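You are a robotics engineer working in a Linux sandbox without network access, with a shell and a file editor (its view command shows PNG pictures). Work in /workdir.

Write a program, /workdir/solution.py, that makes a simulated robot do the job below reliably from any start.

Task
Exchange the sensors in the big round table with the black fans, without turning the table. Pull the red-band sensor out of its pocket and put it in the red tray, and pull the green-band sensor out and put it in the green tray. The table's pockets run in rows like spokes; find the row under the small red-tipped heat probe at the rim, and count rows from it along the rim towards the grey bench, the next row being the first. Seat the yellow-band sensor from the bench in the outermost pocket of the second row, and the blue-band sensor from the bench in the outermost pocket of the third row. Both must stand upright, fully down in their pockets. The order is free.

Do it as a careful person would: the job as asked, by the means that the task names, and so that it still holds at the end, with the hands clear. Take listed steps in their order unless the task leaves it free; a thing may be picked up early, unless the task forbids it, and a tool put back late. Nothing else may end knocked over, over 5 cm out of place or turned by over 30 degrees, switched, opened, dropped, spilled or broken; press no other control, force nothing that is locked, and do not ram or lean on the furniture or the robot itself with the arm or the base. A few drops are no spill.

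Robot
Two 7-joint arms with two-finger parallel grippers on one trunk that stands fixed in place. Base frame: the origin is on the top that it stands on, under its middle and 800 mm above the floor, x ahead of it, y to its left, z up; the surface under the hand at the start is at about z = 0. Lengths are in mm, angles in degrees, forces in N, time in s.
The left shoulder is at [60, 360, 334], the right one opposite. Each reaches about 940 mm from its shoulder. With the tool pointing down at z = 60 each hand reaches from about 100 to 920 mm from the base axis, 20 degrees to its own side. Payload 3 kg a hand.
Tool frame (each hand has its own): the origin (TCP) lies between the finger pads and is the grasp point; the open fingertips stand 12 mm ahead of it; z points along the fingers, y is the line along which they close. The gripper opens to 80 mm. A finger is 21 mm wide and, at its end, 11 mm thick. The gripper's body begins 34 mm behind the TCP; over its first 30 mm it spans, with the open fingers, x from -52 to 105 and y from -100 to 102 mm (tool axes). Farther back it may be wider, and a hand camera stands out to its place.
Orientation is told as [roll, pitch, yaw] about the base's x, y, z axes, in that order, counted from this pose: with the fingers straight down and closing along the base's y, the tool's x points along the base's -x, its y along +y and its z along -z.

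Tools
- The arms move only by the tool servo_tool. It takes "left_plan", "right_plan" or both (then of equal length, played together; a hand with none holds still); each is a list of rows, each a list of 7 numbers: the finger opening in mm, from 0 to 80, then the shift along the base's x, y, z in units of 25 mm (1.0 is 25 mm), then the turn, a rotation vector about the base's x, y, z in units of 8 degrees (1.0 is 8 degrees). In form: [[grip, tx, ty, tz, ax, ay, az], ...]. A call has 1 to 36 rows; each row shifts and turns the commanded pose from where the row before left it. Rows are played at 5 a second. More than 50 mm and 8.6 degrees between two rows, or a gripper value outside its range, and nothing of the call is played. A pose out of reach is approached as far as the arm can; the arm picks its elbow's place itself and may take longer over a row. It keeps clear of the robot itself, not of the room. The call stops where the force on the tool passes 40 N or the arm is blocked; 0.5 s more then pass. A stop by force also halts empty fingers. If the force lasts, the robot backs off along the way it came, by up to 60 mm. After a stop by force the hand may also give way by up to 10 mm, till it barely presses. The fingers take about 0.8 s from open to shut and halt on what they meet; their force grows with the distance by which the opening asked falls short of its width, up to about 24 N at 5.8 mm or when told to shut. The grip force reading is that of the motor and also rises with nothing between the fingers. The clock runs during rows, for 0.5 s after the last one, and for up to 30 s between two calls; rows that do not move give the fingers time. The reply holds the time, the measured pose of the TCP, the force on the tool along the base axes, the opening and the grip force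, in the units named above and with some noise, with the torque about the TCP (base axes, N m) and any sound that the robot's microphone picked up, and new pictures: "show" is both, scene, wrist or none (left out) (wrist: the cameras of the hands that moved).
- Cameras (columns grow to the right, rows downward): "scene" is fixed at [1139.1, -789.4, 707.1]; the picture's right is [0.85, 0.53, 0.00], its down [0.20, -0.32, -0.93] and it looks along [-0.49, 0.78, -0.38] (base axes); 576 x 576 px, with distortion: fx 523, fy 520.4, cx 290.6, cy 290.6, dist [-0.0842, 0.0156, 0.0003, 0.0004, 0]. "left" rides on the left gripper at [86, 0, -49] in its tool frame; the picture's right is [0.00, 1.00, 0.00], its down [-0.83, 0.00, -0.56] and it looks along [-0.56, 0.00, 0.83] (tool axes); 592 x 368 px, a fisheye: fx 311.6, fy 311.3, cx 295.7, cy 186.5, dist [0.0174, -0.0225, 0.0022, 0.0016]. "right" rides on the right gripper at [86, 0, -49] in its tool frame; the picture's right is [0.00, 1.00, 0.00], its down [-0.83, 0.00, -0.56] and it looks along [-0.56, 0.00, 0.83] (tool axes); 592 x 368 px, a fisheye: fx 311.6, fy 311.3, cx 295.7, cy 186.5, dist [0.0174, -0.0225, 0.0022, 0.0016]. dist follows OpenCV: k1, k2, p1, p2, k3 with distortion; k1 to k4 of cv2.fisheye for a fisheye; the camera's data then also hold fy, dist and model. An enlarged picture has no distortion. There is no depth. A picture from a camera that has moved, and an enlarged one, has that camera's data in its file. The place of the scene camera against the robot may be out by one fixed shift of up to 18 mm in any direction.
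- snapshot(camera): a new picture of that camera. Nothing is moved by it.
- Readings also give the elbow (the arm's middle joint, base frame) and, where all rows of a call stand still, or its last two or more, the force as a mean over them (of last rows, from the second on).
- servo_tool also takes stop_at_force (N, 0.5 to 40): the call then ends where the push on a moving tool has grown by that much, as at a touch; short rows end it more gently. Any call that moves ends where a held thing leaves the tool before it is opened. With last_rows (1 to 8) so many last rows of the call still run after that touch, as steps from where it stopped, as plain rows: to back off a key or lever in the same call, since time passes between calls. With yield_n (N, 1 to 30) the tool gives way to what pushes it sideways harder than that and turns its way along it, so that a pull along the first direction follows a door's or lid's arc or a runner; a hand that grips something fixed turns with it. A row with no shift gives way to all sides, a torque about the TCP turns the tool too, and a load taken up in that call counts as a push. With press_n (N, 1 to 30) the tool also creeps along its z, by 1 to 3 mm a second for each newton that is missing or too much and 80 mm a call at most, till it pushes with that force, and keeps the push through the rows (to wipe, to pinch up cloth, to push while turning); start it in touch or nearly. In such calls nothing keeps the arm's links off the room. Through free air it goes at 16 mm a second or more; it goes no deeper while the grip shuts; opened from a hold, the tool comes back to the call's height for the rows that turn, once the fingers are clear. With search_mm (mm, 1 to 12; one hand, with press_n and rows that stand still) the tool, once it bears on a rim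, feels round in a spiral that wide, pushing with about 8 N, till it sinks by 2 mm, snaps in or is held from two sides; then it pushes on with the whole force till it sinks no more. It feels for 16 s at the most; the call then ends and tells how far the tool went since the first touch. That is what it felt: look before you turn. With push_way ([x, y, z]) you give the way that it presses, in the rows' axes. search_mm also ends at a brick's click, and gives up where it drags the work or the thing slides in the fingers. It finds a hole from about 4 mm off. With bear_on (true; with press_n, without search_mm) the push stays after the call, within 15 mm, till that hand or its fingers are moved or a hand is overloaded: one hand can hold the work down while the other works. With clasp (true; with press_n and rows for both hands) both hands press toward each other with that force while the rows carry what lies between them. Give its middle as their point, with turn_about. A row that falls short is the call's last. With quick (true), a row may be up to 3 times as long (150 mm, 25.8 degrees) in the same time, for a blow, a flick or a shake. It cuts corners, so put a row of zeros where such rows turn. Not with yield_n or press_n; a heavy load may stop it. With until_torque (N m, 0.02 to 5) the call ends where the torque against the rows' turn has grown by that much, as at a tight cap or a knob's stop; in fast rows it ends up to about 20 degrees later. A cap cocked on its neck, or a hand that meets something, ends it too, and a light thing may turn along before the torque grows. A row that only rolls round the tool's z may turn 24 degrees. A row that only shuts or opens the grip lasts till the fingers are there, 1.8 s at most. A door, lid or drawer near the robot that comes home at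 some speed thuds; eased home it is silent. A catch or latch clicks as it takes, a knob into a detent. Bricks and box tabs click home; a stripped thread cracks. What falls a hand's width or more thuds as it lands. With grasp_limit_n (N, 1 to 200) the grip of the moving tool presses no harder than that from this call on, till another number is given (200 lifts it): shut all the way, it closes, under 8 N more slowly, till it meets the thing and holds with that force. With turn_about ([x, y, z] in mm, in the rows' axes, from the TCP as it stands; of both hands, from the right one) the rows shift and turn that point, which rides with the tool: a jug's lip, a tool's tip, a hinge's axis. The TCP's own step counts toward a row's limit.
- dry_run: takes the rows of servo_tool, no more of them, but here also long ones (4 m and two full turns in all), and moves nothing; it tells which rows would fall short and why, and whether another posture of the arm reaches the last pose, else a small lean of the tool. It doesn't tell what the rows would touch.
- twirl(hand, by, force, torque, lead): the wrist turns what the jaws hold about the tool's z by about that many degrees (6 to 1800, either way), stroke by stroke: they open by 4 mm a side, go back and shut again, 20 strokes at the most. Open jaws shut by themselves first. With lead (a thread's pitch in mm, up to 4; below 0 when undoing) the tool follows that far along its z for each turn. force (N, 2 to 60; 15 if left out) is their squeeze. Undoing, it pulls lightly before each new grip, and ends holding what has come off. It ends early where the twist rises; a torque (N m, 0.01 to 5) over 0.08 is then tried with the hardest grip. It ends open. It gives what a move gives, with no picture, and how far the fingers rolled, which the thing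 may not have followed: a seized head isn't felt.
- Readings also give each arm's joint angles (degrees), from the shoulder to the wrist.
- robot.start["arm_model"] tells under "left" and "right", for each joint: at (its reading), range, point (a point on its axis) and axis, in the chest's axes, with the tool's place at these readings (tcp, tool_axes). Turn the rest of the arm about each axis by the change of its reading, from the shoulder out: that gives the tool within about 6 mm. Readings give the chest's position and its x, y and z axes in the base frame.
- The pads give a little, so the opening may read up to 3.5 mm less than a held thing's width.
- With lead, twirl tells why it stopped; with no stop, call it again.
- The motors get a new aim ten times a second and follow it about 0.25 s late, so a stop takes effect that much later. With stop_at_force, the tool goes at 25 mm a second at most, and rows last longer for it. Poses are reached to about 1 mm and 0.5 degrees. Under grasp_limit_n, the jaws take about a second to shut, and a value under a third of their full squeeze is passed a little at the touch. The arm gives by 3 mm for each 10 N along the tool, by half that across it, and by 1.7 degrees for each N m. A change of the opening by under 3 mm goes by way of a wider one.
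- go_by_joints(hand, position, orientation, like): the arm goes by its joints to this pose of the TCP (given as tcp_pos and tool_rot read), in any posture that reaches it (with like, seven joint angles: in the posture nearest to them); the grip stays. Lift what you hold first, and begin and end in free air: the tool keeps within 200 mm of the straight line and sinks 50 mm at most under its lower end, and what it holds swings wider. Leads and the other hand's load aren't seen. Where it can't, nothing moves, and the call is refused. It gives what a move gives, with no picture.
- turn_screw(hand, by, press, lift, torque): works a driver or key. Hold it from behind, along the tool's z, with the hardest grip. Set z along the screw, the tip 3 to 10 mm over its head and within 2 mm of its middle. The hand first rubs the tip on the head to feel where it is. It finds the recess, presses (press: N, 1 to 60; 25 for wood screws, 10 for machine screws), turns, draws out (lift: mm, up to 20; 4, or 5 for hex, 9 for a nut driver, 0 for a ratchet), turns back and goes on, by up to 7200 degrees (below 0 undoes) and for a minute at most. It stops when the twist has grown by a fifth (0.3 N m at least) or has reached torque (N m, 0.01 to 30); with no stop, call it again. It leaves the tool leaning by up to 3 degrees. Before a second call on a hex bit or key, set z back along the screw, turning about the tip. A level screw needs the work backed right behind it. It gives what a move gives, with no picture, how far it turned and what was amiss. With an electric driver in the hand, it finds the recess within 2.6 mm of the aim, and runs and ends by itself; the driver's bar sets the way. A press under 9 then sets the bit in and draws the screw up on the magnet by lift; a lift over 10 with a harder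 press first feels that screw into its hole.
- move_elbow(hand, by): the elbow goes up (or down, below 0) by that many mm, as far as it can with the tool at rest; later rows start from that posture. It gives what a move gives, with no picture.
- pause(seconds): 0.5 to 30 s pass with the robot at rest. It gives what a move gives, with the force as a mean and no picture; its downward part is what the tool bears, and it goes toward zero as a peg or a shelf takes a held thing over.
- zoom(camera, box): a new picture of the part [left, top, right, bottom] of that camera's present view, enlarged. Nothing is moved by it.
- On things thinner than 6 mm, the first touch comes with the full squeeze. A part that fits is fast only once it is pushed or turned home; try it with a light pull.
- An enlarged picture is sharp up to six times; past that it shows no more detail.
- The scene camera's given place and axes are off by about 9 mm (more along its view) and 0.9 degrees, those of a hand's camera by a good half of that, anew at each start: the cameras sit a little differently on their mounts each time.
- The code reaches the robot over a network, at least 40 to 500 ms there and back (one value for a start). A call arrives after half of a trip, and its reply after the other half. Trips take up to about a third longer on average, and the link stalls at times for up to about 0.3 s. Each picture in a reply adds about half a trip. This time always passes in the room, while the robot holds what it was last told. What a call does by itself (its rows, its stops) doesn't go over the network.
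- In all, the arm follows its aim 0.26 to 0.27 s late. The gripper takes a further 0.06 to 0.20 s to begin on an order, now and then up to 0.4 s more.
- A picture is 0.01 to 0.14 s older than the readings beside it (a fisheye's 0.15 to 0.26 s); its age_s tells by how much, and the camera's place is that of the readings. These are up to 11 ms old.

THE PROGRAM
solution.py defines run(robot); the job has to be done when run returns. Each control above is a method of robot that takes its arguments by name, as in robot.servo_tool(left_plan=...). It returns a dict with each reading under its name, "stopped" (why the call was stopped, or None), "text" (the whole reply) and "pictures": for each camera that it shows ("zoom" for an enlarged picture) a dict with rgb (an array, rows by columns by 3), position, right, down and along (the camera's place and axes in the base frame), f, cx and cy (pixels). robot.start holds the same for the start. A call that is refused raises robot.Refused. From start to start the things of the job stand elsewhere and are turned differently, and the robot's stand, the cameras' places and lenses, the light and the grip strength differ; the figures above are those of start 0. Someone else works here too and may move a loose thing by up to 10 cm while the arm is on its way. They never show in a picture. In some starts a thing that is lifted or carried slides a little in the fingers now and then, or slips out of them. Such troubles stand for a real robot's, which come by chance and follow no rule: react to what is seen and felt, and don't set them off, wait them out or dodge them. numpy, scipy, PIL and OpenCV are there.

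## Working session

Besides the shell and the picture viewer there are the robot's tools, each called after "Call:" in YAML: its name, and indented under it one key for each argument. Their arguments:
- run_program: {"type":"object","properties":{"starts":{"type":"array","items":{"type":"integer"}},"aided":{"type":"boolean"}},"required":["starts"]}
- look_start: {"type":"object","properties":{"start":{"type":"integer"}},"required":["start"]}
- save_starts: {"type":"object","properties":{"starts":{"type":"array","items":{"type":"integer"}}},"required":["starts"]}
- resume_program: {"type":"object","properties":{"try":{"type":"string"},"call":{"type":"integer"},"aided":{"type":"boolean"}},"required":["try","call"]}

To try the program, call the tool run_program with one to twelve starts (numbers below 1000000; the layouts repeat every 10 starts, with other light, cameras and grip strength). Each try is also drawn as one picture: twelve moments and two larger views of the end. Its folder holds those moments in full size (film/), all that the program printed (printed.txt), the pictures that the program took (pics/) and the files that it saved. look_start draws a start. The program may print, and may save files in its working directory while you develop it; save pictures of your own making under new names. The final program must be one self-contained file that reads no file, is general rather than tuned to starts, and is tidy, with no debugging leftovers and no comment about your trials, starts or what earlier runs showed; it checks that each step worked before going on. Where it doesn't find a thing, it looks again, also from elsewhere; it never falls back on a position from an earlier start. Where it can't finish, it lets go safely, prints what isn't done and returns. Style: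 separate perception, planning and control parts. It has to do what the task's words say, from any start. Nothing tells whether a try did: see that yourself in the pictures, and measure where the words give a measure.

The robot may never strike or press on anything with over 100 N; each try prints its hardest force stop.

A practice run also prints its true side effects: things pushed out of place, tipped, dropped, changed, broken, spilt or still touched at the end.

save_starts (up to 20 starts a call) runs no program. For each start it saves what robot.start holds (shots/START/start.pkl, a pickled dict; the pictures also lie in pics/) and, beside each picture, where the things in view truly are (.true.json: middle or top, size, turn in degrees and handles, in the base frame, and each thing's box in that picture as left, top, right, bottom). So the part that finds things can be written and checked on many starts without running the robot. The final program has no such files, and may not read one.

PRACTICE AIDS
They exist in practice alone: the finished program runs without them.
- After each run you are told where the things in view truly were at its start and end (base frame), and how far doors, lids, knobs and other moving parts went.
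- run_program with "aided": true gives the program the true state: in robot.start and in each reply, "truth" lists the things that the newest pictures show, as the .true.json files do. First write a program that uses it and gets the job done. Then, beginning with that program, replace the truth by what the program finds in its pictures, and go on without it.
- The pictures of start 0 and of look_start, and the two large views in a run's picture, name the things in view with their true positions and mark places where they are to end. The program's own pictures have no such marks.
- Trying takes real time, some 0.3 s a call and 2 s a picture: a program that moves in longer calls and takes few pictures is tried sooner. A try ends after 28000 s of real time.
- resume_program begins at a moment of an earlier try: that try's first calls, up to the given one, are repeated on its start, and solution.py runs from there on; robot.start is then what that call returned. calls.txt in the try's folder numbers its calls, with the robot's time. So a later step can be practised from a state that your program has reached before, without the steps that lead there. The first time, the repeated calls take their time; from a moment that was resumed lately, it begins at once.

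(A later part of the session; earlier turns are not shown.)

```bash
cd /workdir && for s in 60 62 63 64 65 66 67 68 69; do echo "== $s"; grep -E "False|STOP|REFUSED| ! |found|let go" runs/014_start$s/log.txt | cut -c1-170 | sed 's/the force on the tool changed by as much as.\{0,6\} at/../'; done
```

```text
== 60
  #1 t4 STOP None at [ 398.7 -415.9  385.1] short [ 1.3 -4.  -1. ] F [-0.7 -0.1 -0.2] w79.9
  #80 t164 STOP stopped in row 15 (left hand): .. [550.9  83.3  30.5] short [0.5 0.  0.1] F [0.2 0.3 0.7] w26.0
  #103 t220 STOP stopped in row 16 (left hand): .. [130.9 170.6  31.8] short [0.4 0.2 0.2] F [-0.2 -0.5  0.9] w26.6
  #134 t266 STOP stopped in row 8 (left hand): .. [849.7 439.1 151.6] short [ 0.2 -0.5 -2. ] F [ 0.1  0.4 -0.4] w26.7
  #135 load False [-13.7   0.4  23.7] [-0. -0.  0.] w26.7 at [854.  441.  124.6] y-62.3 t0.3
  #165 t316 STOP stopped in row 8 (left hand): .. [897.6 365.7 152.1] short [ 0.2 -0.7 -1.8] F [-0.3  0.6  0.3] w26.9
  #166 load False [-14.4   0.6  24. ] [-0.  -0.7  0. ] w26.9 at [901.7 368.3 124.5] y-51.6 t0.1
== 62
  #100 t217 STOP stopped in row 15 (left hand): .. [341.9  33.   30.3] short [-0.5 -0.3 -1.1] F [-0.2 -0.3  0.4] w26.6
  #127 t263 STOP stopped in row 12 (left hand): .. [407.2 171.1  27.1] short [-7.   0.2 -7.5] F [ 0.  -0.3  0.7] w26.7
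#131 let go
 ! 131 seat it has to be taken hold of in another way
  #138 confirm blue False [404.5 168.8   5.5] y90.0 t0.1
  #143 found blue [401.1 169.9  -0.1] y89.9 t0.0
  #164 load False [-16.3   0.6  21.1] [-0.   0.1  0. ] w26.7 at [852.4 389.9 144.7] y-62.4 t0.2
  #166 t325 STOP stopped in row 8 (left hand): .. [851.8 389.3 150.7] short [-0.1  0.3 -2.1] F [-0.6 -0.2  0.1] w26.7
  #167 load False [-16.3   0.6  21.1] [-0.   0.1  0. ] w26.7 at [852.9 389.3 124.1] y-62.4 t0.2
  #194 t380 STOP stopped in row 15 (left hand): .. [398.5 167.   27.8] short [-0.4  0.2 -2.7] F [ 0.6 -0.4  0.1] w9.8
#198 let go
 ! 198 seat it has to be taken hold of in another way
  #219 load False [-17.3   0.2  21.6] [ 0.2  0.1 -0.2] w26.8 at [900.8 316.4 144.7] y-51.7 t0.2
  #221 t429 STOP stopped in row 8 (left hand): .. [900.  316.3 151.4] short [ 0.1 -0.1 -1.3] F [ 0.3  0.2 -0.3] w26.8
  #222 load False [-17.3   0.2  21.6] [ 0.2  0.1 -0.2] w26.8 at [900.7 316.5 123.7] y-51.7 t0.2
== 63
  #152 t419 STOP stopped in row 8 (left hand): .. [851.2 489.5 152. ] short [-0.3 -0.1 -1.9] F [ 0.4 -0.5  0.6] w27.2
  #153 load False [-15.5   0.1  24. ] [-0.   0.1  0.1] w27.2 at [854.3 491.1 123.6] y-62.3 t0.2
  #183 load False [-15.4  -0.2  22.9] [-0.1 -0.2  0.1] w27.0 at [901.4 418.1 123.3] y-51.7 t0.0
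== 64
  #144 t283 STOP stopped in row 8 (left hand): .. [850.1 438.8 152.1] short [-0.1 -0.2 -2.2] F [-0.9  0.1  0.7] w26.8
  #145 load False [-13.7   0.   23.9] [-0.1  0.1  0.1] w26.8 at [854.2 441.2 125. ] y-62.4 t0.3
  #172 load False [-15.2   0.1  23.2] [ 0.1  0.5 -0.1] w26.8 at [901.8 368.  146.1] y-51.5 t0.1
  #174 load False [-15.2   0.1  23.2] [ 0.1  0.5 -0.1] w26.8 at [902.1 367.6 124.3] y-51.5 t0.2
== 65
  #73 t151 STOP stopped in row 14 (left hand): .. [483.5 129.   35.1] short [-0.7 -0.4 -5.4] F [ 0.6 -0.8  1.1] w9.8
  #96 t201 STOP stopped in row 15 (left hand): .. [377.8 -20.5  31.8] short [-0.2 -1.8 -2.6] F [-0.4  0.   1.9] w26.7
  #126 t246 STOP stopped in row 8 (left hand): .. [898.9 263.8 151.5] short [-1.2  0.9 -2.2] F [-1.3  0.  -0.1] w27.0
  #127 load False [-14.1   1.2  23.6] [-0.1 -0.6  0.1] w27.0 at [903.3 265.9 124.4] y-51.2 t0.1
  #153 load False [-9.4  1.4 25.6] [ 0.1  0.4 -0.2] w26.8 at [855.4 339.  146.3] y-62.1 t0.2
  #155 t290 STOP stopped in row 8 (left hand): .. [849.6 338.9 151.2] short [-0.1  0.1 -1.9] F [ 0.4 -0.5  1.2] w26.8
  #156 load False [-9.4  1.4 25.6] [ 0.1  0.4 -0.2] w26.8 at [854.3 339.9 124.3] y-62.1 t0.2
== 66
  #95 t192 STOP stopped in row 15 (left hand): .. [431.2 178.2  28.1] short [0.4 0.4 1.1] F [ 0.6  0.1 -0.7] w27.1
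  #127 t240 STOP stopped in row 8 (left hand): .. [849.7 338.1 151.4] short [ 0.   0.  -2.4] F [0.4 0.2 0.4] w27.0
  #128 load False [-13.6   0.1  24.6] [-0.2  0.4  0.2] w27.0 at [854.4 340.6 123.8] y-61.9 t0.1
  #156 load False [-13.9   0.4  23.9] [-0.   0.2  0. ] w26.8 at [902.2 267.6 143.8] y-51.7 t0.2
  #158 t287 STOP stopped in row 8 (left hand): .. [898.2 264.8 151.1] short [-0.1  0.1 -1.7] F [-0.5 -0.2  0. ] w26.8
  #159 load False [-13.9   0.4  23.9] [-0.   0.2  0. ] w26.8 at [902.  267.6 123.8] y-51.7 t0.2
== 67
  #99 t258 STOP stopped in row 15 (left hand): .. [549.7 136.5  31.9] short [-0.5  0.  -0.9] F [-0.1  0.   0.9] w25.5
  REFUSED 117 it found no way there; nothing moved {'position': array([133.8, 162.2,  98.2]), 'like': array([  71.6,   10. ,  -27.2,  158.8, -141.8,  -27. ,   15.7])}
  REFUSED 117 it found no way there; nothing moved {'position': array([529.5, 141.2, 114.3]), 'like': array([  23.9,   22.3,  -12.5,  129.7, -104.5,  -14. ,  -49.7])}
  #154 load False [-15.    0.6  23.1] [-0.2 -0.1  0.2] w26.5 at [902.5 415.8 125.1] y-51.8 t0.3
  #187 t433 STOP stopped in row 7 (left hand): .. [851.1 487.6 153.1] short [-0.6  0.8 -4.8] F [-0.1  0.1  0.2] w26.5
  #188 load False [-13.5   0.3  21.8] [-0.1 -0.9  0.1] w26.5 at [854.8 489.3 127.8] y117.6 t0.1
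  #195 confirm yellow False [902.4 415.6 125. ] y-51.8 t0.0
== 68
  #124 load False [-15.8  -1.2  22.2] [ 0.1  0.9 -0.2] w27.1 at [802.5 441.4 143.5] y117.8 t0.1
  #126 t296 STOP stopped in row 8 (left hand): .. [801.3 439.7 149.5] short [ 0.1 -0.1 -1.8] F [-0.2  0.3  0.1] w27.1
  #127 load False [-15.8  -1.2  22.2] [ 0.1  0.9 -0.2] w27.1 at [802.3 441.7 122.4] y117.7 t0.1
  #156 load False [-16.9  -1.5  22.4] [ 0.   0.4 -0. ] w26.9 at [849.5 368.  142.1] y-51.4 t0.2
  #158 t356 STOP stopped in row 8 (left hand): .. [850.2 365.8 150.6] short [-0.4  0.5 -1.7] F [-0.4 -0.2  0.8] w26.9
  #159 load False [-16.9  -1.5  22.4] [ 0.   0.4 -0. ] w26.9 at [850.2 368.  122.5] y-51.4 t0.2
== 69
  #84 t177 STOP stopped in row 15 (left hand): .. [618.3 207.8  41. ] short [ 0.4 -0.4 -3.7] F [-0.7 -0.1  0.4] w10.0
  #108 t229 STOP stopped in row 16 (left hand): .. [380.8 112.4  25.9] short [-0.4  0.3 -1. ] F [-0.1 -0.1  1.2] w27.0
  #139 t282 STOP stopped in row 8 (left hand): .. [849.9 388.3 158.7] short [-0.   0.2 -1.5] F [ 0.2 -0.8  0.4] w27.0
  #140 load False [-18.4  -0.7  28.9] [-0.1  0.4  0.1] w27.0 at [853.5 391.  124.7] y-62.3 t0.2
  #170 t335 STOP stopped in row 8 (left hand): .. [898.5 315.2 152.8] short [-0.2 -0.7 -2. ] F [-0.3 -0.4  2.5] w26.9
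  #171 load False [-14.7  -0.6  23.7] [-0.1 -0.6  0.1] w26.9 at [901.3 318.4 125.2] y-51.6 t0.2
```

```bash
cd /workdir; ls; wc -l src/*.py; ls runs | tail -20; ls dev
```

```text
__pycache__
dev
pics
runs
shots
solution.py
src
start0
  163 src/00_head.py
  123 src/10_camera.py
  317 src/12_sensor.py
  122 src/14_table.py
   73 src/16_bench.py
   87 src/20_arm.py
  327 src/22_plan.py
  197 src/30_control.py
  393 src/40_job.py
 1802 total
011_start42
011_start44
011_start46
012_start51
012_start52
012_start54
012_start56
013_start52
013_start53
013_start58
014_start60
014_start61
014_start62
014_start63
014_start64
014_start65
014_start66
014_start67
014_start68
014_start69
a.png
b.png
c1.pkl
c2.pkl
cam.py
col.py
d003.npy
drop.py
e1.py
e2.py
e3.py
e4.py
e5.py
e6.py
ed.py
h3.npy
h6.npy
h8.npy
h9.npy
kin.py
lib0.py
log.py
mk.sh
off.py
pic.py
reach.py
sheet.py
show.py
src_v1
t1.py
t10.py
t11.py
t12.py
t13.py
t14.py
t15.py
t16.py
t17.py
t18.py
t19.py
t2.py
t20.py
t21.py
t22.py
t23.py
t24.py
t25.py
t3.py
t30.py
t31.py
t32.py
t33.py
t34.py
t35.py
t36.py
t37.py
t38.py
t4.py
t5.py
t6.py
t7.py
t8.py
t9.py
tab.py
```

```bash
cd /workdir; cat src/40_job.py
```

```text
# ==================================================================== job

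class Scout:
    """Takes the camera to where it is needed and keeps the world up to date."""

    # Places of the tool, with its heading, lean and spin, and shifts of them for further tours.
    BENCH_VIEWS = (((560, 420, 330), (10, -25, 0)), ((560, 80, 330), (0, -25, 0)),
                   ((480, 480, 330), (-80, -15, 0)), ((450, 130, 330), (-100, -15, 0)),
                   ((330, 150, 330), (-140, -22, 0)), ((420, 470, 330), (-175, -12, 0)),
                   ((540, 400, 300), (-20, 25, 180)), ((560, 110, 300), (-20, 30, 180)))
    TABLE_VIEWS = (((800, 240, 300), (20, 45, 180)), ((780, 380, 300), (20, 40, 180)),
                   ((750, 480, 300), (30, 40, 180)), ((790, 340, 300), (25, -5, 0)))
    SHIFTS = ((0, 0, 0), (-50, 90, 0), (30, -90, 0))

    def __init__(self, pilot):
        self.pilot, self.hand, self.planner, self.world = pilot, pilot.hand, pilot.planner, pilot.world

    def _visit(self, postures):
        """Go to those of some postures to which there is a way; gives the view from each."""
        for joints in postures:
            try:
                self.pilot.travel(joints, 80)
            except DeadEnd:
                continue
            yield self.hand.look()

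    def _tour(self, views, shift=(0, 0, 0)):
        poses = (Pose(np.add(place, shift, dtype=float), tool_axes(*angles)) for place, angles in views)
        return self._visit(joints for joints in map(self.planner.posture, poses) if joints is not None)

    def views_of(self, point, distance, count=3):
        """Bring the camera over a point, from a different side each time."""
        postures = self.planner.viewpoints(point, distance, self.hand.camera_mount, self.hand.joints)
        return itertools.islice(self._visit(postures), count)

    def _sightings(self, level, reach):
        """The standing sensors on a level that show from here."""
        wide = self.hand.look()
        grid = Grid.around(wide.on_level(wide.centre, level + SENSOR_HEIGHT), reach, 1.0)
        found = []
        for _, spot in spot_connectors(wide, grid, level, 0.25, 3):
            if self.world.table is None or self.world.level_under(spot.p) == level:
                view = self.hand.look_at(spot.p + 30 * UP, 35)
                sighting = view and standing_sensor(view, spot.p)
                if sighting and sighting.colour:
                    found.append(sighting)
        return found

    def _note_trays(self, view):
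        seen = {colour: pose for colour in TRAY_OF if (pose := find_tray(view, colour))}
        self.world.trays.update(seen)
        return seen

    def survey(self):
        """Look over the bench and the table, set the camera right by the sensors, and find everything."""
        world, sightings, bench, table = self.world, [], [], []
        for shift in self.SHIFTS:
            if len(world.trays) < len(TRAY_OF) or not set(ROW_OF) <= set(world.sensors):
                for view in self._tour(self.BENCH_VIEWS, shift):
                    bench.append(view)
                    sightings += self._sightings(0.0, 380)
            if not world.table or not set(TRAY_OF) <= set(world.sensors):
                for view in self._tour(self.TABLE_VIEWS, shift):
                    table.append(view)
                    sightings += self._sightings(SEAT_Z, 380)
            for colour, pose in calibrate(sightings, self.hand.camera).items():
                world.note_sensor(colour, pose)
            world.table = find_table(table) if table else None
            for view in bench:
                self._note_trays(view)
            if world.table and len(world.trays) == len(TRAY_OF) and len(world.sensors) == len(BAND_RGB):
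                break
        if not (world.table and bench):
            raise Trouble("the table and its probe were not found")
        eyes = np.array([view.pose.p for view in bench])
        grid = Grid(eyes.min(0) - 350, eyes.max(0) + 300, 3.0)
        world.set_fixtures(grid, fixture_heights(bench, grid))

    def glance(self, *levels):
        """Take note of the trays and the standing sensors that show from here; gives those sensors' colours."""
        self._note_trays(self.hand.look())
        seen = [s for level in levels for s in self._sightings(level, 260) if s.colour != self.pilot.held]
        for sighting in seen:
            self.world.note_sensor(sighting.colour, sighting.pose)
        return [sighting.colour for sighting in seen]

    def can_see(self, sensor):
        """Whether nothing, such as a fan, is between the camera and a sensor's pose."""
        return self.world.in_sight(self.hand.pose.place(self.hand.camera_mount.p), sensor.place([0, 0, 30]))

    def confirm(self, colour):
        """Look closely at a sensor where it was last seen; tells whether it is there."""
        known = self.world.sensors.get(colour)
        view = known and self.hand.look_at(known.place([0, 0, 26]), 35)
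        if not view:
            return False
        if known.tilt > 45:
            level, headings = self.world.level_under(known.p), bearing(known.R[:, 2]) + np.arange(-30, 31, 6)
            pose = lying_sensor(view, known.place(BAND_HEIGHT * UP), colour, level, headings, 0.54)
        else:
            seen = standing_sensor(view, known.p)
            same = seen and (seen.colour == colour if seen.colour else np.linalg.norm(seen.pose.p - known.p) < 6)
            pose = same and seen.pose
        if pose:
            self.world.note_sensor(colour, pose)
        return bool(pose)

    def _find_by_band(self, colour, earlier):
        """Look closely where this view and an earlier one show a band's colour; tells whether the sensor is there."""
        for place in band_places(self.hand.look(), earlier, colour)[:3]:
            level = self.world.level_under(place)
            view = -6 < place[2] - level < SENSOR_HEIGHT + BAR_HEIGHT and self.hand.look_at(place, 38)
            if not view:
                continue
            seen = standing_sensor(view, place - BAND_HEIGHT * UP)
            pose = seen.pose if seen and seen.colour == colour else lying_sensor(view, place - 4 * UP, colour, level)
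            if pose:
                self.world.note_sensor(colour, pose)
                return True
        return False

    def find_sensor(self, colour):
        """Look for a sensor that is not where it was: near there first, then everywhere."""
        last, earlier = self.world.last_seen.get(colour, self.world.bench), []
        near = self.views_of(np.r_[last[:2], self.world.level_under(last)], 260, 4)
        for view in itertools.chain(near, self._tour(self.BENCH_VIEWS + self.TABLE_VIEWS)):
            if colour in self.glance(0.0, SEAT_Z) or self._find_by_band(colour, earlier[-3:]):
                return
            earlier.append(view)
        raise DeadEnd("the sensor was not found")

    def find_tray(self, colour):
        """Make sure of a tray's place: from here, or from over its last place, or else from everywhere."""
        last = self.world.trays[colour].p if colour in self.world.trays else self.world.bench
        for view in itertools.chain([self.hand.look()], self.views_of(last, 300, 2), self.views_of(last, 430),
                                    self._tour(self.BENCH_VIEWS)):
            if colour in self._note_trays(view):
                return
        raise DeadEnd("its tray was not found")

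    def pocket(self, expected):
        """The seat in a pocket as it shows from here, or None."""
        view = self.hand.look_at(expected.p + POCKET_DEPTH * UP, 36)
        return view and find_pocket(view, expected)

    def find_pocket(self, expected):
        for _ in self.views_of(expected.p + POCKET_DEPTH * UP, 170):
            if seat := self.pocket(expected):
                return seat
        raise DeadEnd("its pocket was not found")

    def check_load(self):
        """Measure how the sensor lies in the fingers, unless a fan hides it."""
        expected = self.hand.pose @ self.pilot.load
        view = self.can_see(expected) and self.hand.look_at(expected.place([0, 0, 30]), 30)
        pose = view and held_sensor(view, expected, self.pilot.held)
        if pose:
            self.pilot.load = self.hand.pose.inverse() @ pose
        return bool(pose)

    def is_in_tray(self, colour):
        """Whether the tray of a colour is seen to hold its sensor."""
        self.find_tray(colour)
        for view in itertools.chain([self.hand.look()], self.views_of(self.world.trays[colour].p, 260, 2)):
            tray = self.world.trays[colour]
            close = view.steepness(tray.p) > 0.55 and self.hand.look_at(tray.p, 70)
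            if close and tray_holds(close, tray, colour):
                return True
        return False

    def is_seated(self, colour, seat):
        """Whether a sensor is seen to stand on the floor of its pocket."""
        for view in itertools.chain([self.hand.look()], self.views_of(seat.p + SENSOR_HEIGHT * UP, 170)):
            if np.linalg.norm(view.pose.p - seat.p) < 260 and self.confirm(colour):
                off = (self.pocket(seat) or seat).inverse() @ self.world.sensors[colour]
                if np.abs(off.p).max() < 2.8 and abs(wrap(off.yaw, 180)) < 12:
                    return True
        return False


class Job:
    """The steps of the exchange, each checked and tried anew if it has not worked."""

    ROUNDS, TRIES = 3, 4

    def __init__(self, robot):
        self.hand, self.idle_hand = Hand(robot, "left"), Hand(robot, "right")
        self.world = World(self.hand.arm.shoulder)
        self.planner = Planner(self.hand.arm, self.world)
        self.pilot = Pilot(self.hand, self.planner)
        self.scout = Scout(self.pilot)
        self.home = self.hand.joints
        self.seats, self.done = {}, set()

    def work(self):
        if not self.attempt("survey", self.prepare):
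            return
        for _ in range(self.ROUNDS):
            for colour in [*TRAY_OF, *sorted(ROW_OF, key=self._room_to_take, reverse=True)]:
                step = self.put_in_tray if colour in TRAY_OF else self.seat
                if colour not in self.done and self.attempt(f"{colour}-band sensor", step, colour):
                    self.done.add(colour)
                if self.pilot.held and not self.attempt("letting go", self.let_go):
                    return
            self.attempt("last look", self.review)
            if len(self.done) == len(TRAY_OF) + len(ROW_OF):
                return

    def finish(self):
        """Clear the hand and tell what is not done."""
        if self.pilot.held:
            self.attempt("letting go", self.let_go)
        self.attempt("parking", self.pilot.travel, self.home)
        for colour in [*TRAY_OF, *ROW_OF]:
            goal = "in its tray" if colour in TRAY_OF else f"seated in row {ROW_OF[colour]}"
            print(f"{'Done' if colour in self.done else 'NOT DONE'}: {colour}-band sensor {goal}.")

    def attempt(self, name, step, *arguments):
        """Try a step a few times, backing off after each trouble; tells whether it has worked."""
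        for _ in range(self.TRIES):
            try:
                step(*arguments)
                return True
            except Trouble as trouble:
                print(f"{name}: {trouble}")
                with contextlib.suppress(Trouble):
                    self.pilot.back_off()
                if isinstance(trouble, DeadEnd):
                    break
        return False

    def prepare(self):
        self.idle_hand.line(Pose(self.idle_hand.arm.shoulder + [340, -60, 50], tool_axes(0)), 35.0)
        self.scout.survey()
        for colour, count in ROW_OF.items():
            self.seats[colour] = self.world.table.pocket(self.world.table.row_towards(self.world.bench, count))

    def review(self):
        """Look again at all that counts as done."""
        for colour in [*ROW_OF, *TRAY_OF]:
            if colour in self.done and not self._in_place(colour):
                self.done.remove(colour)
                self.world.sensors.pop(colour, None)

    def _in_place(self, colour):
        return self.scout.is_in_tray(colour) if colour in TRAY_OF else self.scout.is_seated(colour, self.seats[colour])

    def _plan_to_seat(self, colour):
        return self.planner.pick_to_seat(colour, self.seats[colour], self.world.sensors[colour])

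    def _room_to_take(self, colour):
        choice = colour in self.world.sensors and colour not in self.done and self._plan_to_seat(colour)
        return min(choice[1].room, self.planner.PLENTY) if choice else 0.0

    def take(self, colour, plan):
        """Pick a sensor up; plan gives the grasp and the approach for its present place."""
        world, pilot, scout = self.world, self.pilot, self.scout
        for _ in range(5):
            if colour not in world.sensors:
                scout.find_sensor(colour)
            planned, choice = world.sensors[colour], plan(colour)
            if choice is None:
                del world.sensors[colour]
                raise DeadEnd("there is no room to take hold of it")
            grasp, way = choice
            pilot.travel(way.joints, grasp.opening)
            scout.glance(world.level_under(planned.p))
            if not scout.confirm(colour):
                del world.sensors[colour]
                continue
            way = Approach(world.sensors[colour] @ grasp.tool)
            if planned.near(world.sensors[colour], 8, 9) and world.room(way.goal, grasp.opening, colour) > 1:
                if self._reach_in(colour, grasp, way):
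                    pilot.lift()
                    return
                pilot.creep(way.behind)
                pilot.go(way.hover)
        raise Trouble("it could not be picked up")

    def _reach_in(self, colour, grasp, way):
        """From the hover pose to the shut fingers, looking again on the way."""
        planned = self.world.sensors[colour]
        self.pilot.creep(way.behind)
        if self.scout.can_see(planned):
            if not (self.scout.confirm(colour) and planned.near(self.world.sensors[colour], 4, 8)):
                return False
        self.pilot.creep(self.world.sensors[colour] @ grasp.tool, 4.0)
        return self.pilot.close_on(colour, grasp)

    def put_in_tray(self, colour):
        if not self.pilot.held:
            if colour not in self.world.sensors and self._in_place(colour):
                return
            self.take(colour, self.planner.pick)
        self._lay_in(colour)
        if not self._in_place(colour):
            raise Trouble("it is not seen in its tray")

    def _lay_in(self, tray_colour):
        world, pilot, colour = self.world, self.pilot, self.pilot.held
        if tray_colour not in world.trays:
            self.scout.find_tray(tray_colour)
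        for _ in range(4):
            tray = world.trays[tray_colour]
            way = self.planner.lay_in_tray(tray, pilot.load, pilot.loose)
            if way is None:
                raise DeadEnd("its tray can't be reached")
            pilot.travel(way.joints)
            self.scout.find_tray(tray_colour)
            if tray.near(world.trays[tray_colour], 5, 6, 180):
                if not self.hand.pose.near(way.hover, 5, 5):
                    pilot.travel(way.joints)
                if pilot.put(way):
                    del world.sensors[colour]
                    return
        raise Trouble("it could not be laid in the tray")

    def seat(self, colour):
        pilot, scout, expected, seat = self.pilot, self.scout, self.seats[colour], None
        if not pilot.held:
            self.take(colour, lambda _: self._plan_to_seat(colour) or self.planner.pick(colour))
            if scout.check_load() and pilot.slide > 6:
                self.let_go()
                raise Trouble("it has slid too far to be carried safely")
        for _ in range(5):
            way = self.planner.stand(both_ways(expected), pilot.load, pilot.loose)
            if way is None:
                break
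            pilot.travel(way.joints)
            seat = scout.pocket(expected) or seat
            if seat is None:
                seat = scout.find_pocket(expected)
            elif self._insert(seat):
                pilot.release()
                if not self._in_place(colour):
                    raise Trouble("it is not seen fully down in its pocket")
                return
            scout.check_load()
        self.let_go()
        raise Trouble("it has to be taken hold of in another way")

    def _insert(self, seat):
        """From the hover pose down into a pocket, feeling round it if need be; tells whether the floor is reached."""
        pilot, scout = self.pilot, self.scout
        scout.check_load()
        seat = facing(seat, self.hand.pose @ pilot.load)
        way = Approach(seat @ pilot.load.inverse())
        if not self.hand.pose.near(way.hover, 15, 12):
            return False
        pilot.creep(way.goal.shifted(20 * UP))
        scout.check_load()
        for offset in sorted(itertools.product((0, -1.7, 1.7), repeat=2), key=lambda xy: np.hypot(xy[0], 1.1 * xy[1])):
            aim = seat.nudged([*offset, 0, 0, 0, 0])
            way = Approach(aim @ pilot.load.inverse())
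            pilot.creep(way.above, 3.0)
            pilot.lower(way.goal.shifted(-2.5 * UP))
            scout.check_load()
            if (self.hand.pose @ pilot.load).near(aim, 3.5, 6):
                return True
            pilot.creep(way.above, 15.0)
        pilot.go(way.hover, 10.0)
        return False

    def let_go(self):
        """Set the held sensor down: as it is best taken again, or where it came from, or else in a tray."""
        pilot, colour = self.pilot, self.pilot.held
        if not colour:
            return
        way = colour in ROW_OF and self.planner.set_down(colour, self.seats[colour], pilot.origin, pilot.load, pilot.loose)
        way = way or self.planner.stand(both_ways(pilot.origin), pilot.load, pilot.loose)
        if way:
            pilot.travel(way.joints)
            self.scout.glance(self.world.level_under(way.goal.p))
            if not self.world.is_free(way.goal @ pilot.load):
                raise Trouble("the place to set it down is taken")
            if pilot.put(Approach(way.goal.shifted(-2 * UP))):
                return
        for tray_colour in list(self.world.trays):
            with contextlib.suppress(DeadEnd):
                self._lay_in(tray_colour)
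                return
        raise DeadEnd("there is no place to set the sensor down")


def run(robot):
    job = Job(robot)
    try:
        job.work()
    except robot.Refused as refusal:
        print(f"A call was refused: {refusal}")
    job.finish()
```

```bash
cd /workdir; cat src/00_head.py src/10_camera.py src/16_bench.py
```

```text
"""Exchange the sensors in the round table.

The left arm does the work with its own camera; the right arm is parked.
Parts: geometry, perception, planning, control, and the job itself.
Lengths are in mm, angles in degrees, all in the robot's base frame.
"""
import contextlib
import copy
import functools
import itertools
from dataclasses import dataclass

import cv2
import numpy as np
from scipy import ndimage, signal
from scipy.optimize import least_squares
from scipy.spatial.transform import Rotation

# The job: the sensors that go to the tray of their colour, and the row from the probe for each new one.
TRAY_OF = ("red", "green")
ROW_OF = {"yellow": 2, "blue": 3}

# A sensor. Its frame: origin under its foot, x along its wide side, z up.
SENSOR_HALF = np.array([14.0, 5.5])
SENSOR_HEIGHT = 36.0
MOUTH_HALF = (8.97, 3.27)       # opening of the white connector on top
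SHELL_HALF = (10.5, 4.8)        # outside of that connector
MOUTH_DEPTH = 6.0
BAND_HEIGHT = 26.4
# Its parts from the bottom up: lower and upper end, half sizes, and how square the outline is.
FOOT, BODY = (0.0, 9.7, SENSOR_HALF, 3.2), (9.7, 25.0, (13.4, 5.2), 3.6)
BAND, SHELL = (25.2, 27.6, (11.0, 5.1), 6.0), (27.6, SENSOR_HEIGHT, SHELL_HALF, 10.0)

# The round table.
TABLE_Z, TABLE_RADIUS = 120.0, 531.5
BAR_HEIGHT, BAR_HALF_WIDTH, BAR_END = 12.0, 18.6, 518.0
ROW_PITCH, OUTER_POCKET, POCKET_PITCH = 10.0, 500.0, 22.2
POCKET_HALF = (16.6, 8.15)      # at the top of the chamfer
POCKET_DEPTH = 8.0
SEAT_Z = TABLE_Z + BAR_HEIGHT - POCKET_DEPTH
SCREW_PLACE, SCREW_RADIUS = 512.8, 3.15
PROBE_RADIUS, PROBE_HEIGHT, PROBE_TOP = 551.0, 31.5, 78.0
FAN_RADIUS, FAN_HEIGHTS = 479.0, (52.0, 109.0)

# A tray.
TRAY_HALF, TRAY_HEIGHT, TRAY_FLOOR = np.array([55.0, 40.0]), 30.0, 2.5

UP = np.array([0.0, 0.0, 1.0])
TOOL_DOWN = np.diag([-1.0, 1.0, -1.0])


class Trouble(Exception):
    """A step has not worked."""


class DeadEnd(Trouble):
    """A step can't work as things stand."""


# =============================================================== geometry

def unit(angle):
    """Level direction(s) at an angle from the x axis."""
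    a = np.radians(angle)
    return np.stack([np.cos(a), np.sin(a), np.zeros_like(a)], -1)


def bearing(vector):
    return np.degrees(np.arctan2(vector[..., 1], vector[..., 0]))


def wrap(angle, period=360.0):
    return (angle + period / 2) % period - period / 2


def normalized(vectors):
    return vectors / (np.linalg.norm(vectors, axis=-1, keepdims=True) + 1e-12)


def turn(rotvec):
    return Rotation.from_rotvec(rotvec, degrees=True).as_matrix()


def rotvec_of(matrix):
    return Rotation.from_matrix(matrix).as_rotvec(degrees=True)


def tool_axes(heading, lean=0.0, spin=0.0):
    """Fingers leaning towards a heading; spin 180 puts the camera on top."""
    return turn(heading * UP) @ turn([0, -lean, 0]) @ TOOL_DOWN @ turn(spin * UP)


@dataclass
class Pose:
    p: np.ndarray
    R: np.ndarray

    @staticmethod
    def upright(point, yaw):
        return Pose(np.array(point, float), turn(yaw * UP))

    def __matmul__(self, other):
        return Pose(self.place(other.p), self.R @ other.R)

    def place(self, points):
        return np.asarray(points, float) @ self.R.T + self.p

    def inverse(self):
        return Pose(-self.R.T @ self.p, self.R.T)

    def shifted(self, shift):
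        return Pose(self.p + shift, self.R)

    def nudged(self, change):
        """Shifted and turned in its own axes by six numbers."""
        return self @ Pose(np.asarray(change[:3], float), turn(change[3:6]))

    def gap_to(self, other):
        return other.p - self.p, rotvec_of(other.R @ self.R.T)

    def near(self, other, distance, angle, period=360.0):
        shift, twist = self.gap_to(other)
        return np.linalg.norm(shift) < distance and abs(wrap(np.linalg.norm(twist), period)) < angle

    @property
    def yaw(self):
        return float(bearing(self.R[:, 0]))

    @property
    def tilt(self):
        return float(np.degrees(np.arccos(np.clip(self.R[2, 2], -1, 1))))


def tool_lean(tool):
    return 180 - tool.tilt


def both_ways(pose):
    """A sensor looks the same when turned half round."""
    return pose, pose.nudged([0, 0, 0, 0, 0, 180])


def facing(pose, other):
    """That of a sensor's two equal poses which is turned like another."""
    return max(both_ways(pose), key=lambda way: way.R[:, 0] @ other.R[:, 0])


def box_points(low, high, spacing=7.0):
    """Points on the surface of a box."""
    axes = [np.linspace(a, b, int(np.ceil((b - a) / spacing)) + 1) for a, b in zip(low, high)]
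    points = np.stack(np.meshgrid(*axes), -1).reshape(-1, 3)
    return points[(np.isclose(points, low) | np.isclose(points, high)).any(1)]


@functools.lru_cache
def finger_points(opening):
    """Outline of both fingers in the tool frame."""
    y = opening / 2
    one = np.vstack([box_points([-10, y, -6], [10, y + 14, 12], 5),
                     box_points([-11, y + 5, -20], [11, y + 22, -6]),
                     box_points([-11, y + 5, -34], [11, y + 27, -20])])
    return np.vstack([one, one * [1, -1, 1]])


# ============================================================= perception

class HandCamera:
    """How the camera really sits, against where its pictures say that it is."""

    def __init__(self):
        self.error = np.zeros(6)


class View:
    """One picture of the hand camera, wide or enlarged."""

    def __init__(self, picture, camera, hand, opening):
        self.rgb = np.ascontiguousarray(picture["rgb"])
        self.grey = cv2.GaussianBlur(self.rgb.astype(np.float32).mean(2), (0, 0), 0.7)
        self.size = np.array(self.rgb.shape[1::-1])
        self.camera, self.hand = camera, hand
        axes = np.array([picture["right"], picture["down"], picture["along"]], float).T
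        self.told = Pose(np.array(picture["position"], float), Rotation.from_matrix(axes).as_matrix())
        self.f = np.array([picture["f"], picture.get("fy", picture["f"])])
        self.centre = np.array([picture["cx"], picture["cy"]])
        self.fisheye = np.array(picture["dist"]) if picture.get("model") == "fisheye" else None
        self.free = self._not_hidden(opening)

    def _not_hidden(self, opening):
        """Mask of what the fingers do not cover."""
        hidden = np.zeros(self.grey.shape, np.uint8)
        for finger in np.split(finger_points(opening), 2):
            outline = cv2.convexHull(np.clip(self.project(self.hand.place(finger)), -2e4, 2e4).astype(np.int32))
            cv2.fillConvexPoly(hidden, outline, 1)
        if self.fisheye is not None:
            hidden = cv2.dilate(hidden, np.ones((19, 19), np.uint8))
        return hidden == 0

    @property
    def pose(self):
        return self.told.nudged(self.camera.error)

    def seen_from(self, frame):
        """This view with its camera's place told in another frame."""
        other = copy.copy(self)
        other.told = frame.inverse() @ self.told
        return other

    def _bend(self, angle):
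        return 1 + np.polyval(np.r_[self.fisheye[::-1], 0], angle ** 2)

    def project(self, points):
        local = self.pose.inverse().place(points)
        if self.fisheye is None:
            scale = 1 / np.maximum(local[..., 2], 1e-3)
        else:
            off = np.hypot(local[..., 0], local[..., 1]) + 1e-9
            angle = np.minimum(np.arctan2(off, local[..., 2]), 1.4)
            scale = angle * self._bend(angle) / off
        return local[..., :2] * scale[..., None] * self.f + self.centre

    def rays(self, pixels):
        """Directions of pixels in the camera's own axes."""
        flat = (np.asarray(pixels, float) - self.centre) / self.f
        if self.fisheye is not None:
            angle = bent = np.linalg.norm(flat, axis=-1, keepdims=True) + 1e-9
            for _ in range(6):
                angle = bent / self._bend(angle)
            flat = flat * np.tan(angle) / bent
        return normalized(np.concatenate([flat, np.ones_like(flat[..., :1])], -1))

    def on_level(self, pixels, z):
        pose = self.pose
        rays = self.rays(pixels) @ pose.R.T
        return pose.p + rays * ((z - pose.p[2]) / rays[..., 2:])

    def steepness(self, points):
        """1 for points straight below the camera, 0 for points level with it."""
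        return normalized(self.pose.p - points)[..., 2]

    def sees(self, points, margin=2):
        return self._usable(self.project(points), margin)

    def _usable(self, pixels, margin=2):
        inside = ((pixels >= margin) & (pixels <= self.size - 1 - margin)).all(-1)
        at = np.clip(pixels, 0, self.size - 1).astype(int)
        return inside & self.free[at[..., 1], at[..., 0]]

    def sample(self, image, points):
        """Values of an image of this view at points in space, and which of them are seen."""
        pixels = self.project(points)
        flat = pixels.reshape(-1, 2).T[::-1]
        layers = [ndimage.map_coordinates(layer, flat, output=np.float32, order=1, mode="nearest")
                  for layer in np.moveaxis(np.atleast_3d(image), 2, 0)]
        return np.stack(layers, -1).reshape(pixels.shape[:-1] + image.shape[2:]), self._usable(pixels)


class Grid:
    """A level raster for looking at things from straight above: rows along y, columns along x."""

    def __init__(self, low, high, step):
        self.low, self.step = np.array(low[:2], float), step
        self.xy = np.stack(np.meshgrid(np.arange(low[0], high[0], step), np.arange(low[1], high[1], step)), -1)

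    @staticmethod
    def around(point, half, step):
        return Grid(np.asarray(point[:2]) - half, np.asarray(point[:2]) + half + step / 2, step)

    def at(self, z):
        return np.dstack([self.xy, np.full(self.xy.shape[:2], float(z))])

    def cells(self, points):
        """Row and column coordinates of points."""
        return ((points[..., :2] - self.low) / self.step).T[::-1]



def climb(score, start, steps, rounds):
    """Find the top of a score of arrays of parameters, with finer and finer rasters."""
    best, steps = np.array(start, float), np.array(steps, float)
    raster = np.array(list(itertools.product(range(-2, 3), repeat=len(best))))
    for _ in range(rounds):
        trials = best + raster * steps
        scores = score(trials)
        best, steps = trials[scores.argmax()], steps / 2
    return best, float(scores.max())


def find_tray(view, colour):
    """The pose of the tray of a colour, from its outline in a wide view, or None."""
    mask = (tint(cv2.GaussianBlur(view.rgb, (0, 0), 0.8), colour) > 0.2) & view.free
    mask = cv2.morphologyEx(mask.astype(np.uint8), cv2.MORPH_CLOSE, np.ones((3, 3), np.uint8))
    clear = ndimage.binary_erosion(view.free, iterations=3)
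    for contour in sorted(cv2.findContours(mask, cv2.RETR_EXTERNAL, cv2.CHAIN_APPROX_NONE)[0], key=len)[:-4:-1]:
        hull = cv2.convexHull(contour)
        pixels = np.array([pixel for pixel in contour[::2, 0]
                           if clear[pixel[1], pixel[0]] and cv2.pointPolygonTest(hull, pixel.tolist(), True) < 2.5])
        if len(pixels) < 40:
            continue
        rays = np.array([view.on_level(pixels, z) for z in np.linspace(0, TRAY_HEIGHT, 7)])
        if view.steepness(rays[-1]).min() < 0.45 or np.ptp(rays[-1], axis=0).max() > 200:
            continue

        def misses(x):
            local = Pose.upright([x[0], x[1], 0], x[2]).inverse().place(rays)
            return rounded_box_distance(local[..., :2], TRAY_HALF - 0.5, 5.0).min(0)

        middle, _, angle = cv2.minAreaRect(rays[3, :, :2].astype(np.float32))
        fit = min((least_squares(misses, [*middle, angle + extra], loss="soft_l1") for extra in (0, 90)),
                  key=lambda result: result.cost)
        near = np.abs(fit.fun) < 3
        sectors = np.unique(bearing(rays[3, near] - [*fit.x[:2], 0]) // 20)
        if near.mean() > 0.85 and len(sectors) >= 13:
            return Pose.upright([*fit.x[:2], 0], fit.x[2])
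    return None


def tray_holds(view, tray, colour):
    """Whether an enlarged view shows a thing as large as a sensor inside a tray."""
    local = view.seen_from(tray)
    points = Grid(6 - TRAY_HALF, TRAY_HALF - 6, 1.0).at(10)
    rgb, seen = local.sample(cv2.GaussianBlur(view.rgb, (0, 0), 1.5), points)
    at_rim = local.on_level(local.project(points), TRAY_HEIGHT)
    seen &= (np.abs(at_rim[..., :2]) < TRAY_HALF - 6).all(-1)
    other = seen & (tint(rgb, colour) < 0.1) & (rgb.mean(-1) > 1.2 * np.median(rgb.mean(-1)))
    return bool(60 < other.sum() < 0.6 * seen.sum())


def level_agreement(views, points):
    """How well the patterns of several views agree on a level raster."""
    total, squares, count = np.zeros((3, *points.shape[:2]), np.float32)
    for view in views:
        patch, seen = view.sample(np.log(cv2.GaussianBlur(view.grey, (0, 0), 0.8) + 20), points)
        seen = ndimage.minimum_filter(seen & (view.steepness(points) > 0.6), 7)
        patch -= cv2.blur(patch, (5, 5))
        patch *= seen / np.sqrt(cv2.blur(patch ** 2, (5, 5)) + 0.015 ** 2)
        total, squares, count = total + patch, squares + patch ** 2, count + seen
    return cv2.blur((total ** 2 - squares) / (count * (count - 1) + 3) * (count > 2), (5, 5))


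def fixture_heights(views, grid):
    """Heights of what is taller than the loose things, from the levels at which the views agree."""
    levels = np.arange(0, 150, 6.0)
    agreement = np.array([level_agreement(views, grid.at(z)) for z in levels])
    level, row, column = np.nonzero(agreement > 0.3)
    points, strength = np.c_[grid.xy[row, column], levels[level]], agreement[level, row, column]
    votes = np.zeros(len(points))
    for view in views:
        seen = view.sees(points) & (view.steepness(points) > 0.6)
        pixels = tuple((view.project(points[seen]) // 3).astype(int).T)
        best_on_ray = np.zeros(view.size // 3 + 1)
        np.maximum.at(best_on_ray, pixels, strength[seen])
        votes[seen] += np.where(strength[seen] > best_on_ray[pixels] - 0.03, 1, -1)
    heights = np.zeros(grid.xy.shape[:2])
    np.maximum.at(heights, (row[votes > 0], column[votes > 0]), levels[level[votes > 0]])
    tall = heights > SENSOR_HEIGHT + 8
    clusters, count = ndimage.label(ndimage.maximum_filter(tall, 7))
    tall &= np.r_[0, ndimage.sum_labels(tall, clusters, np.arange(count) + 1)][clusters] > 80
    return ndimage.grey_dilation(ndimage.grey_closing(ndimage.grey_opening(heights * tall, 2), 25), 3)
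```

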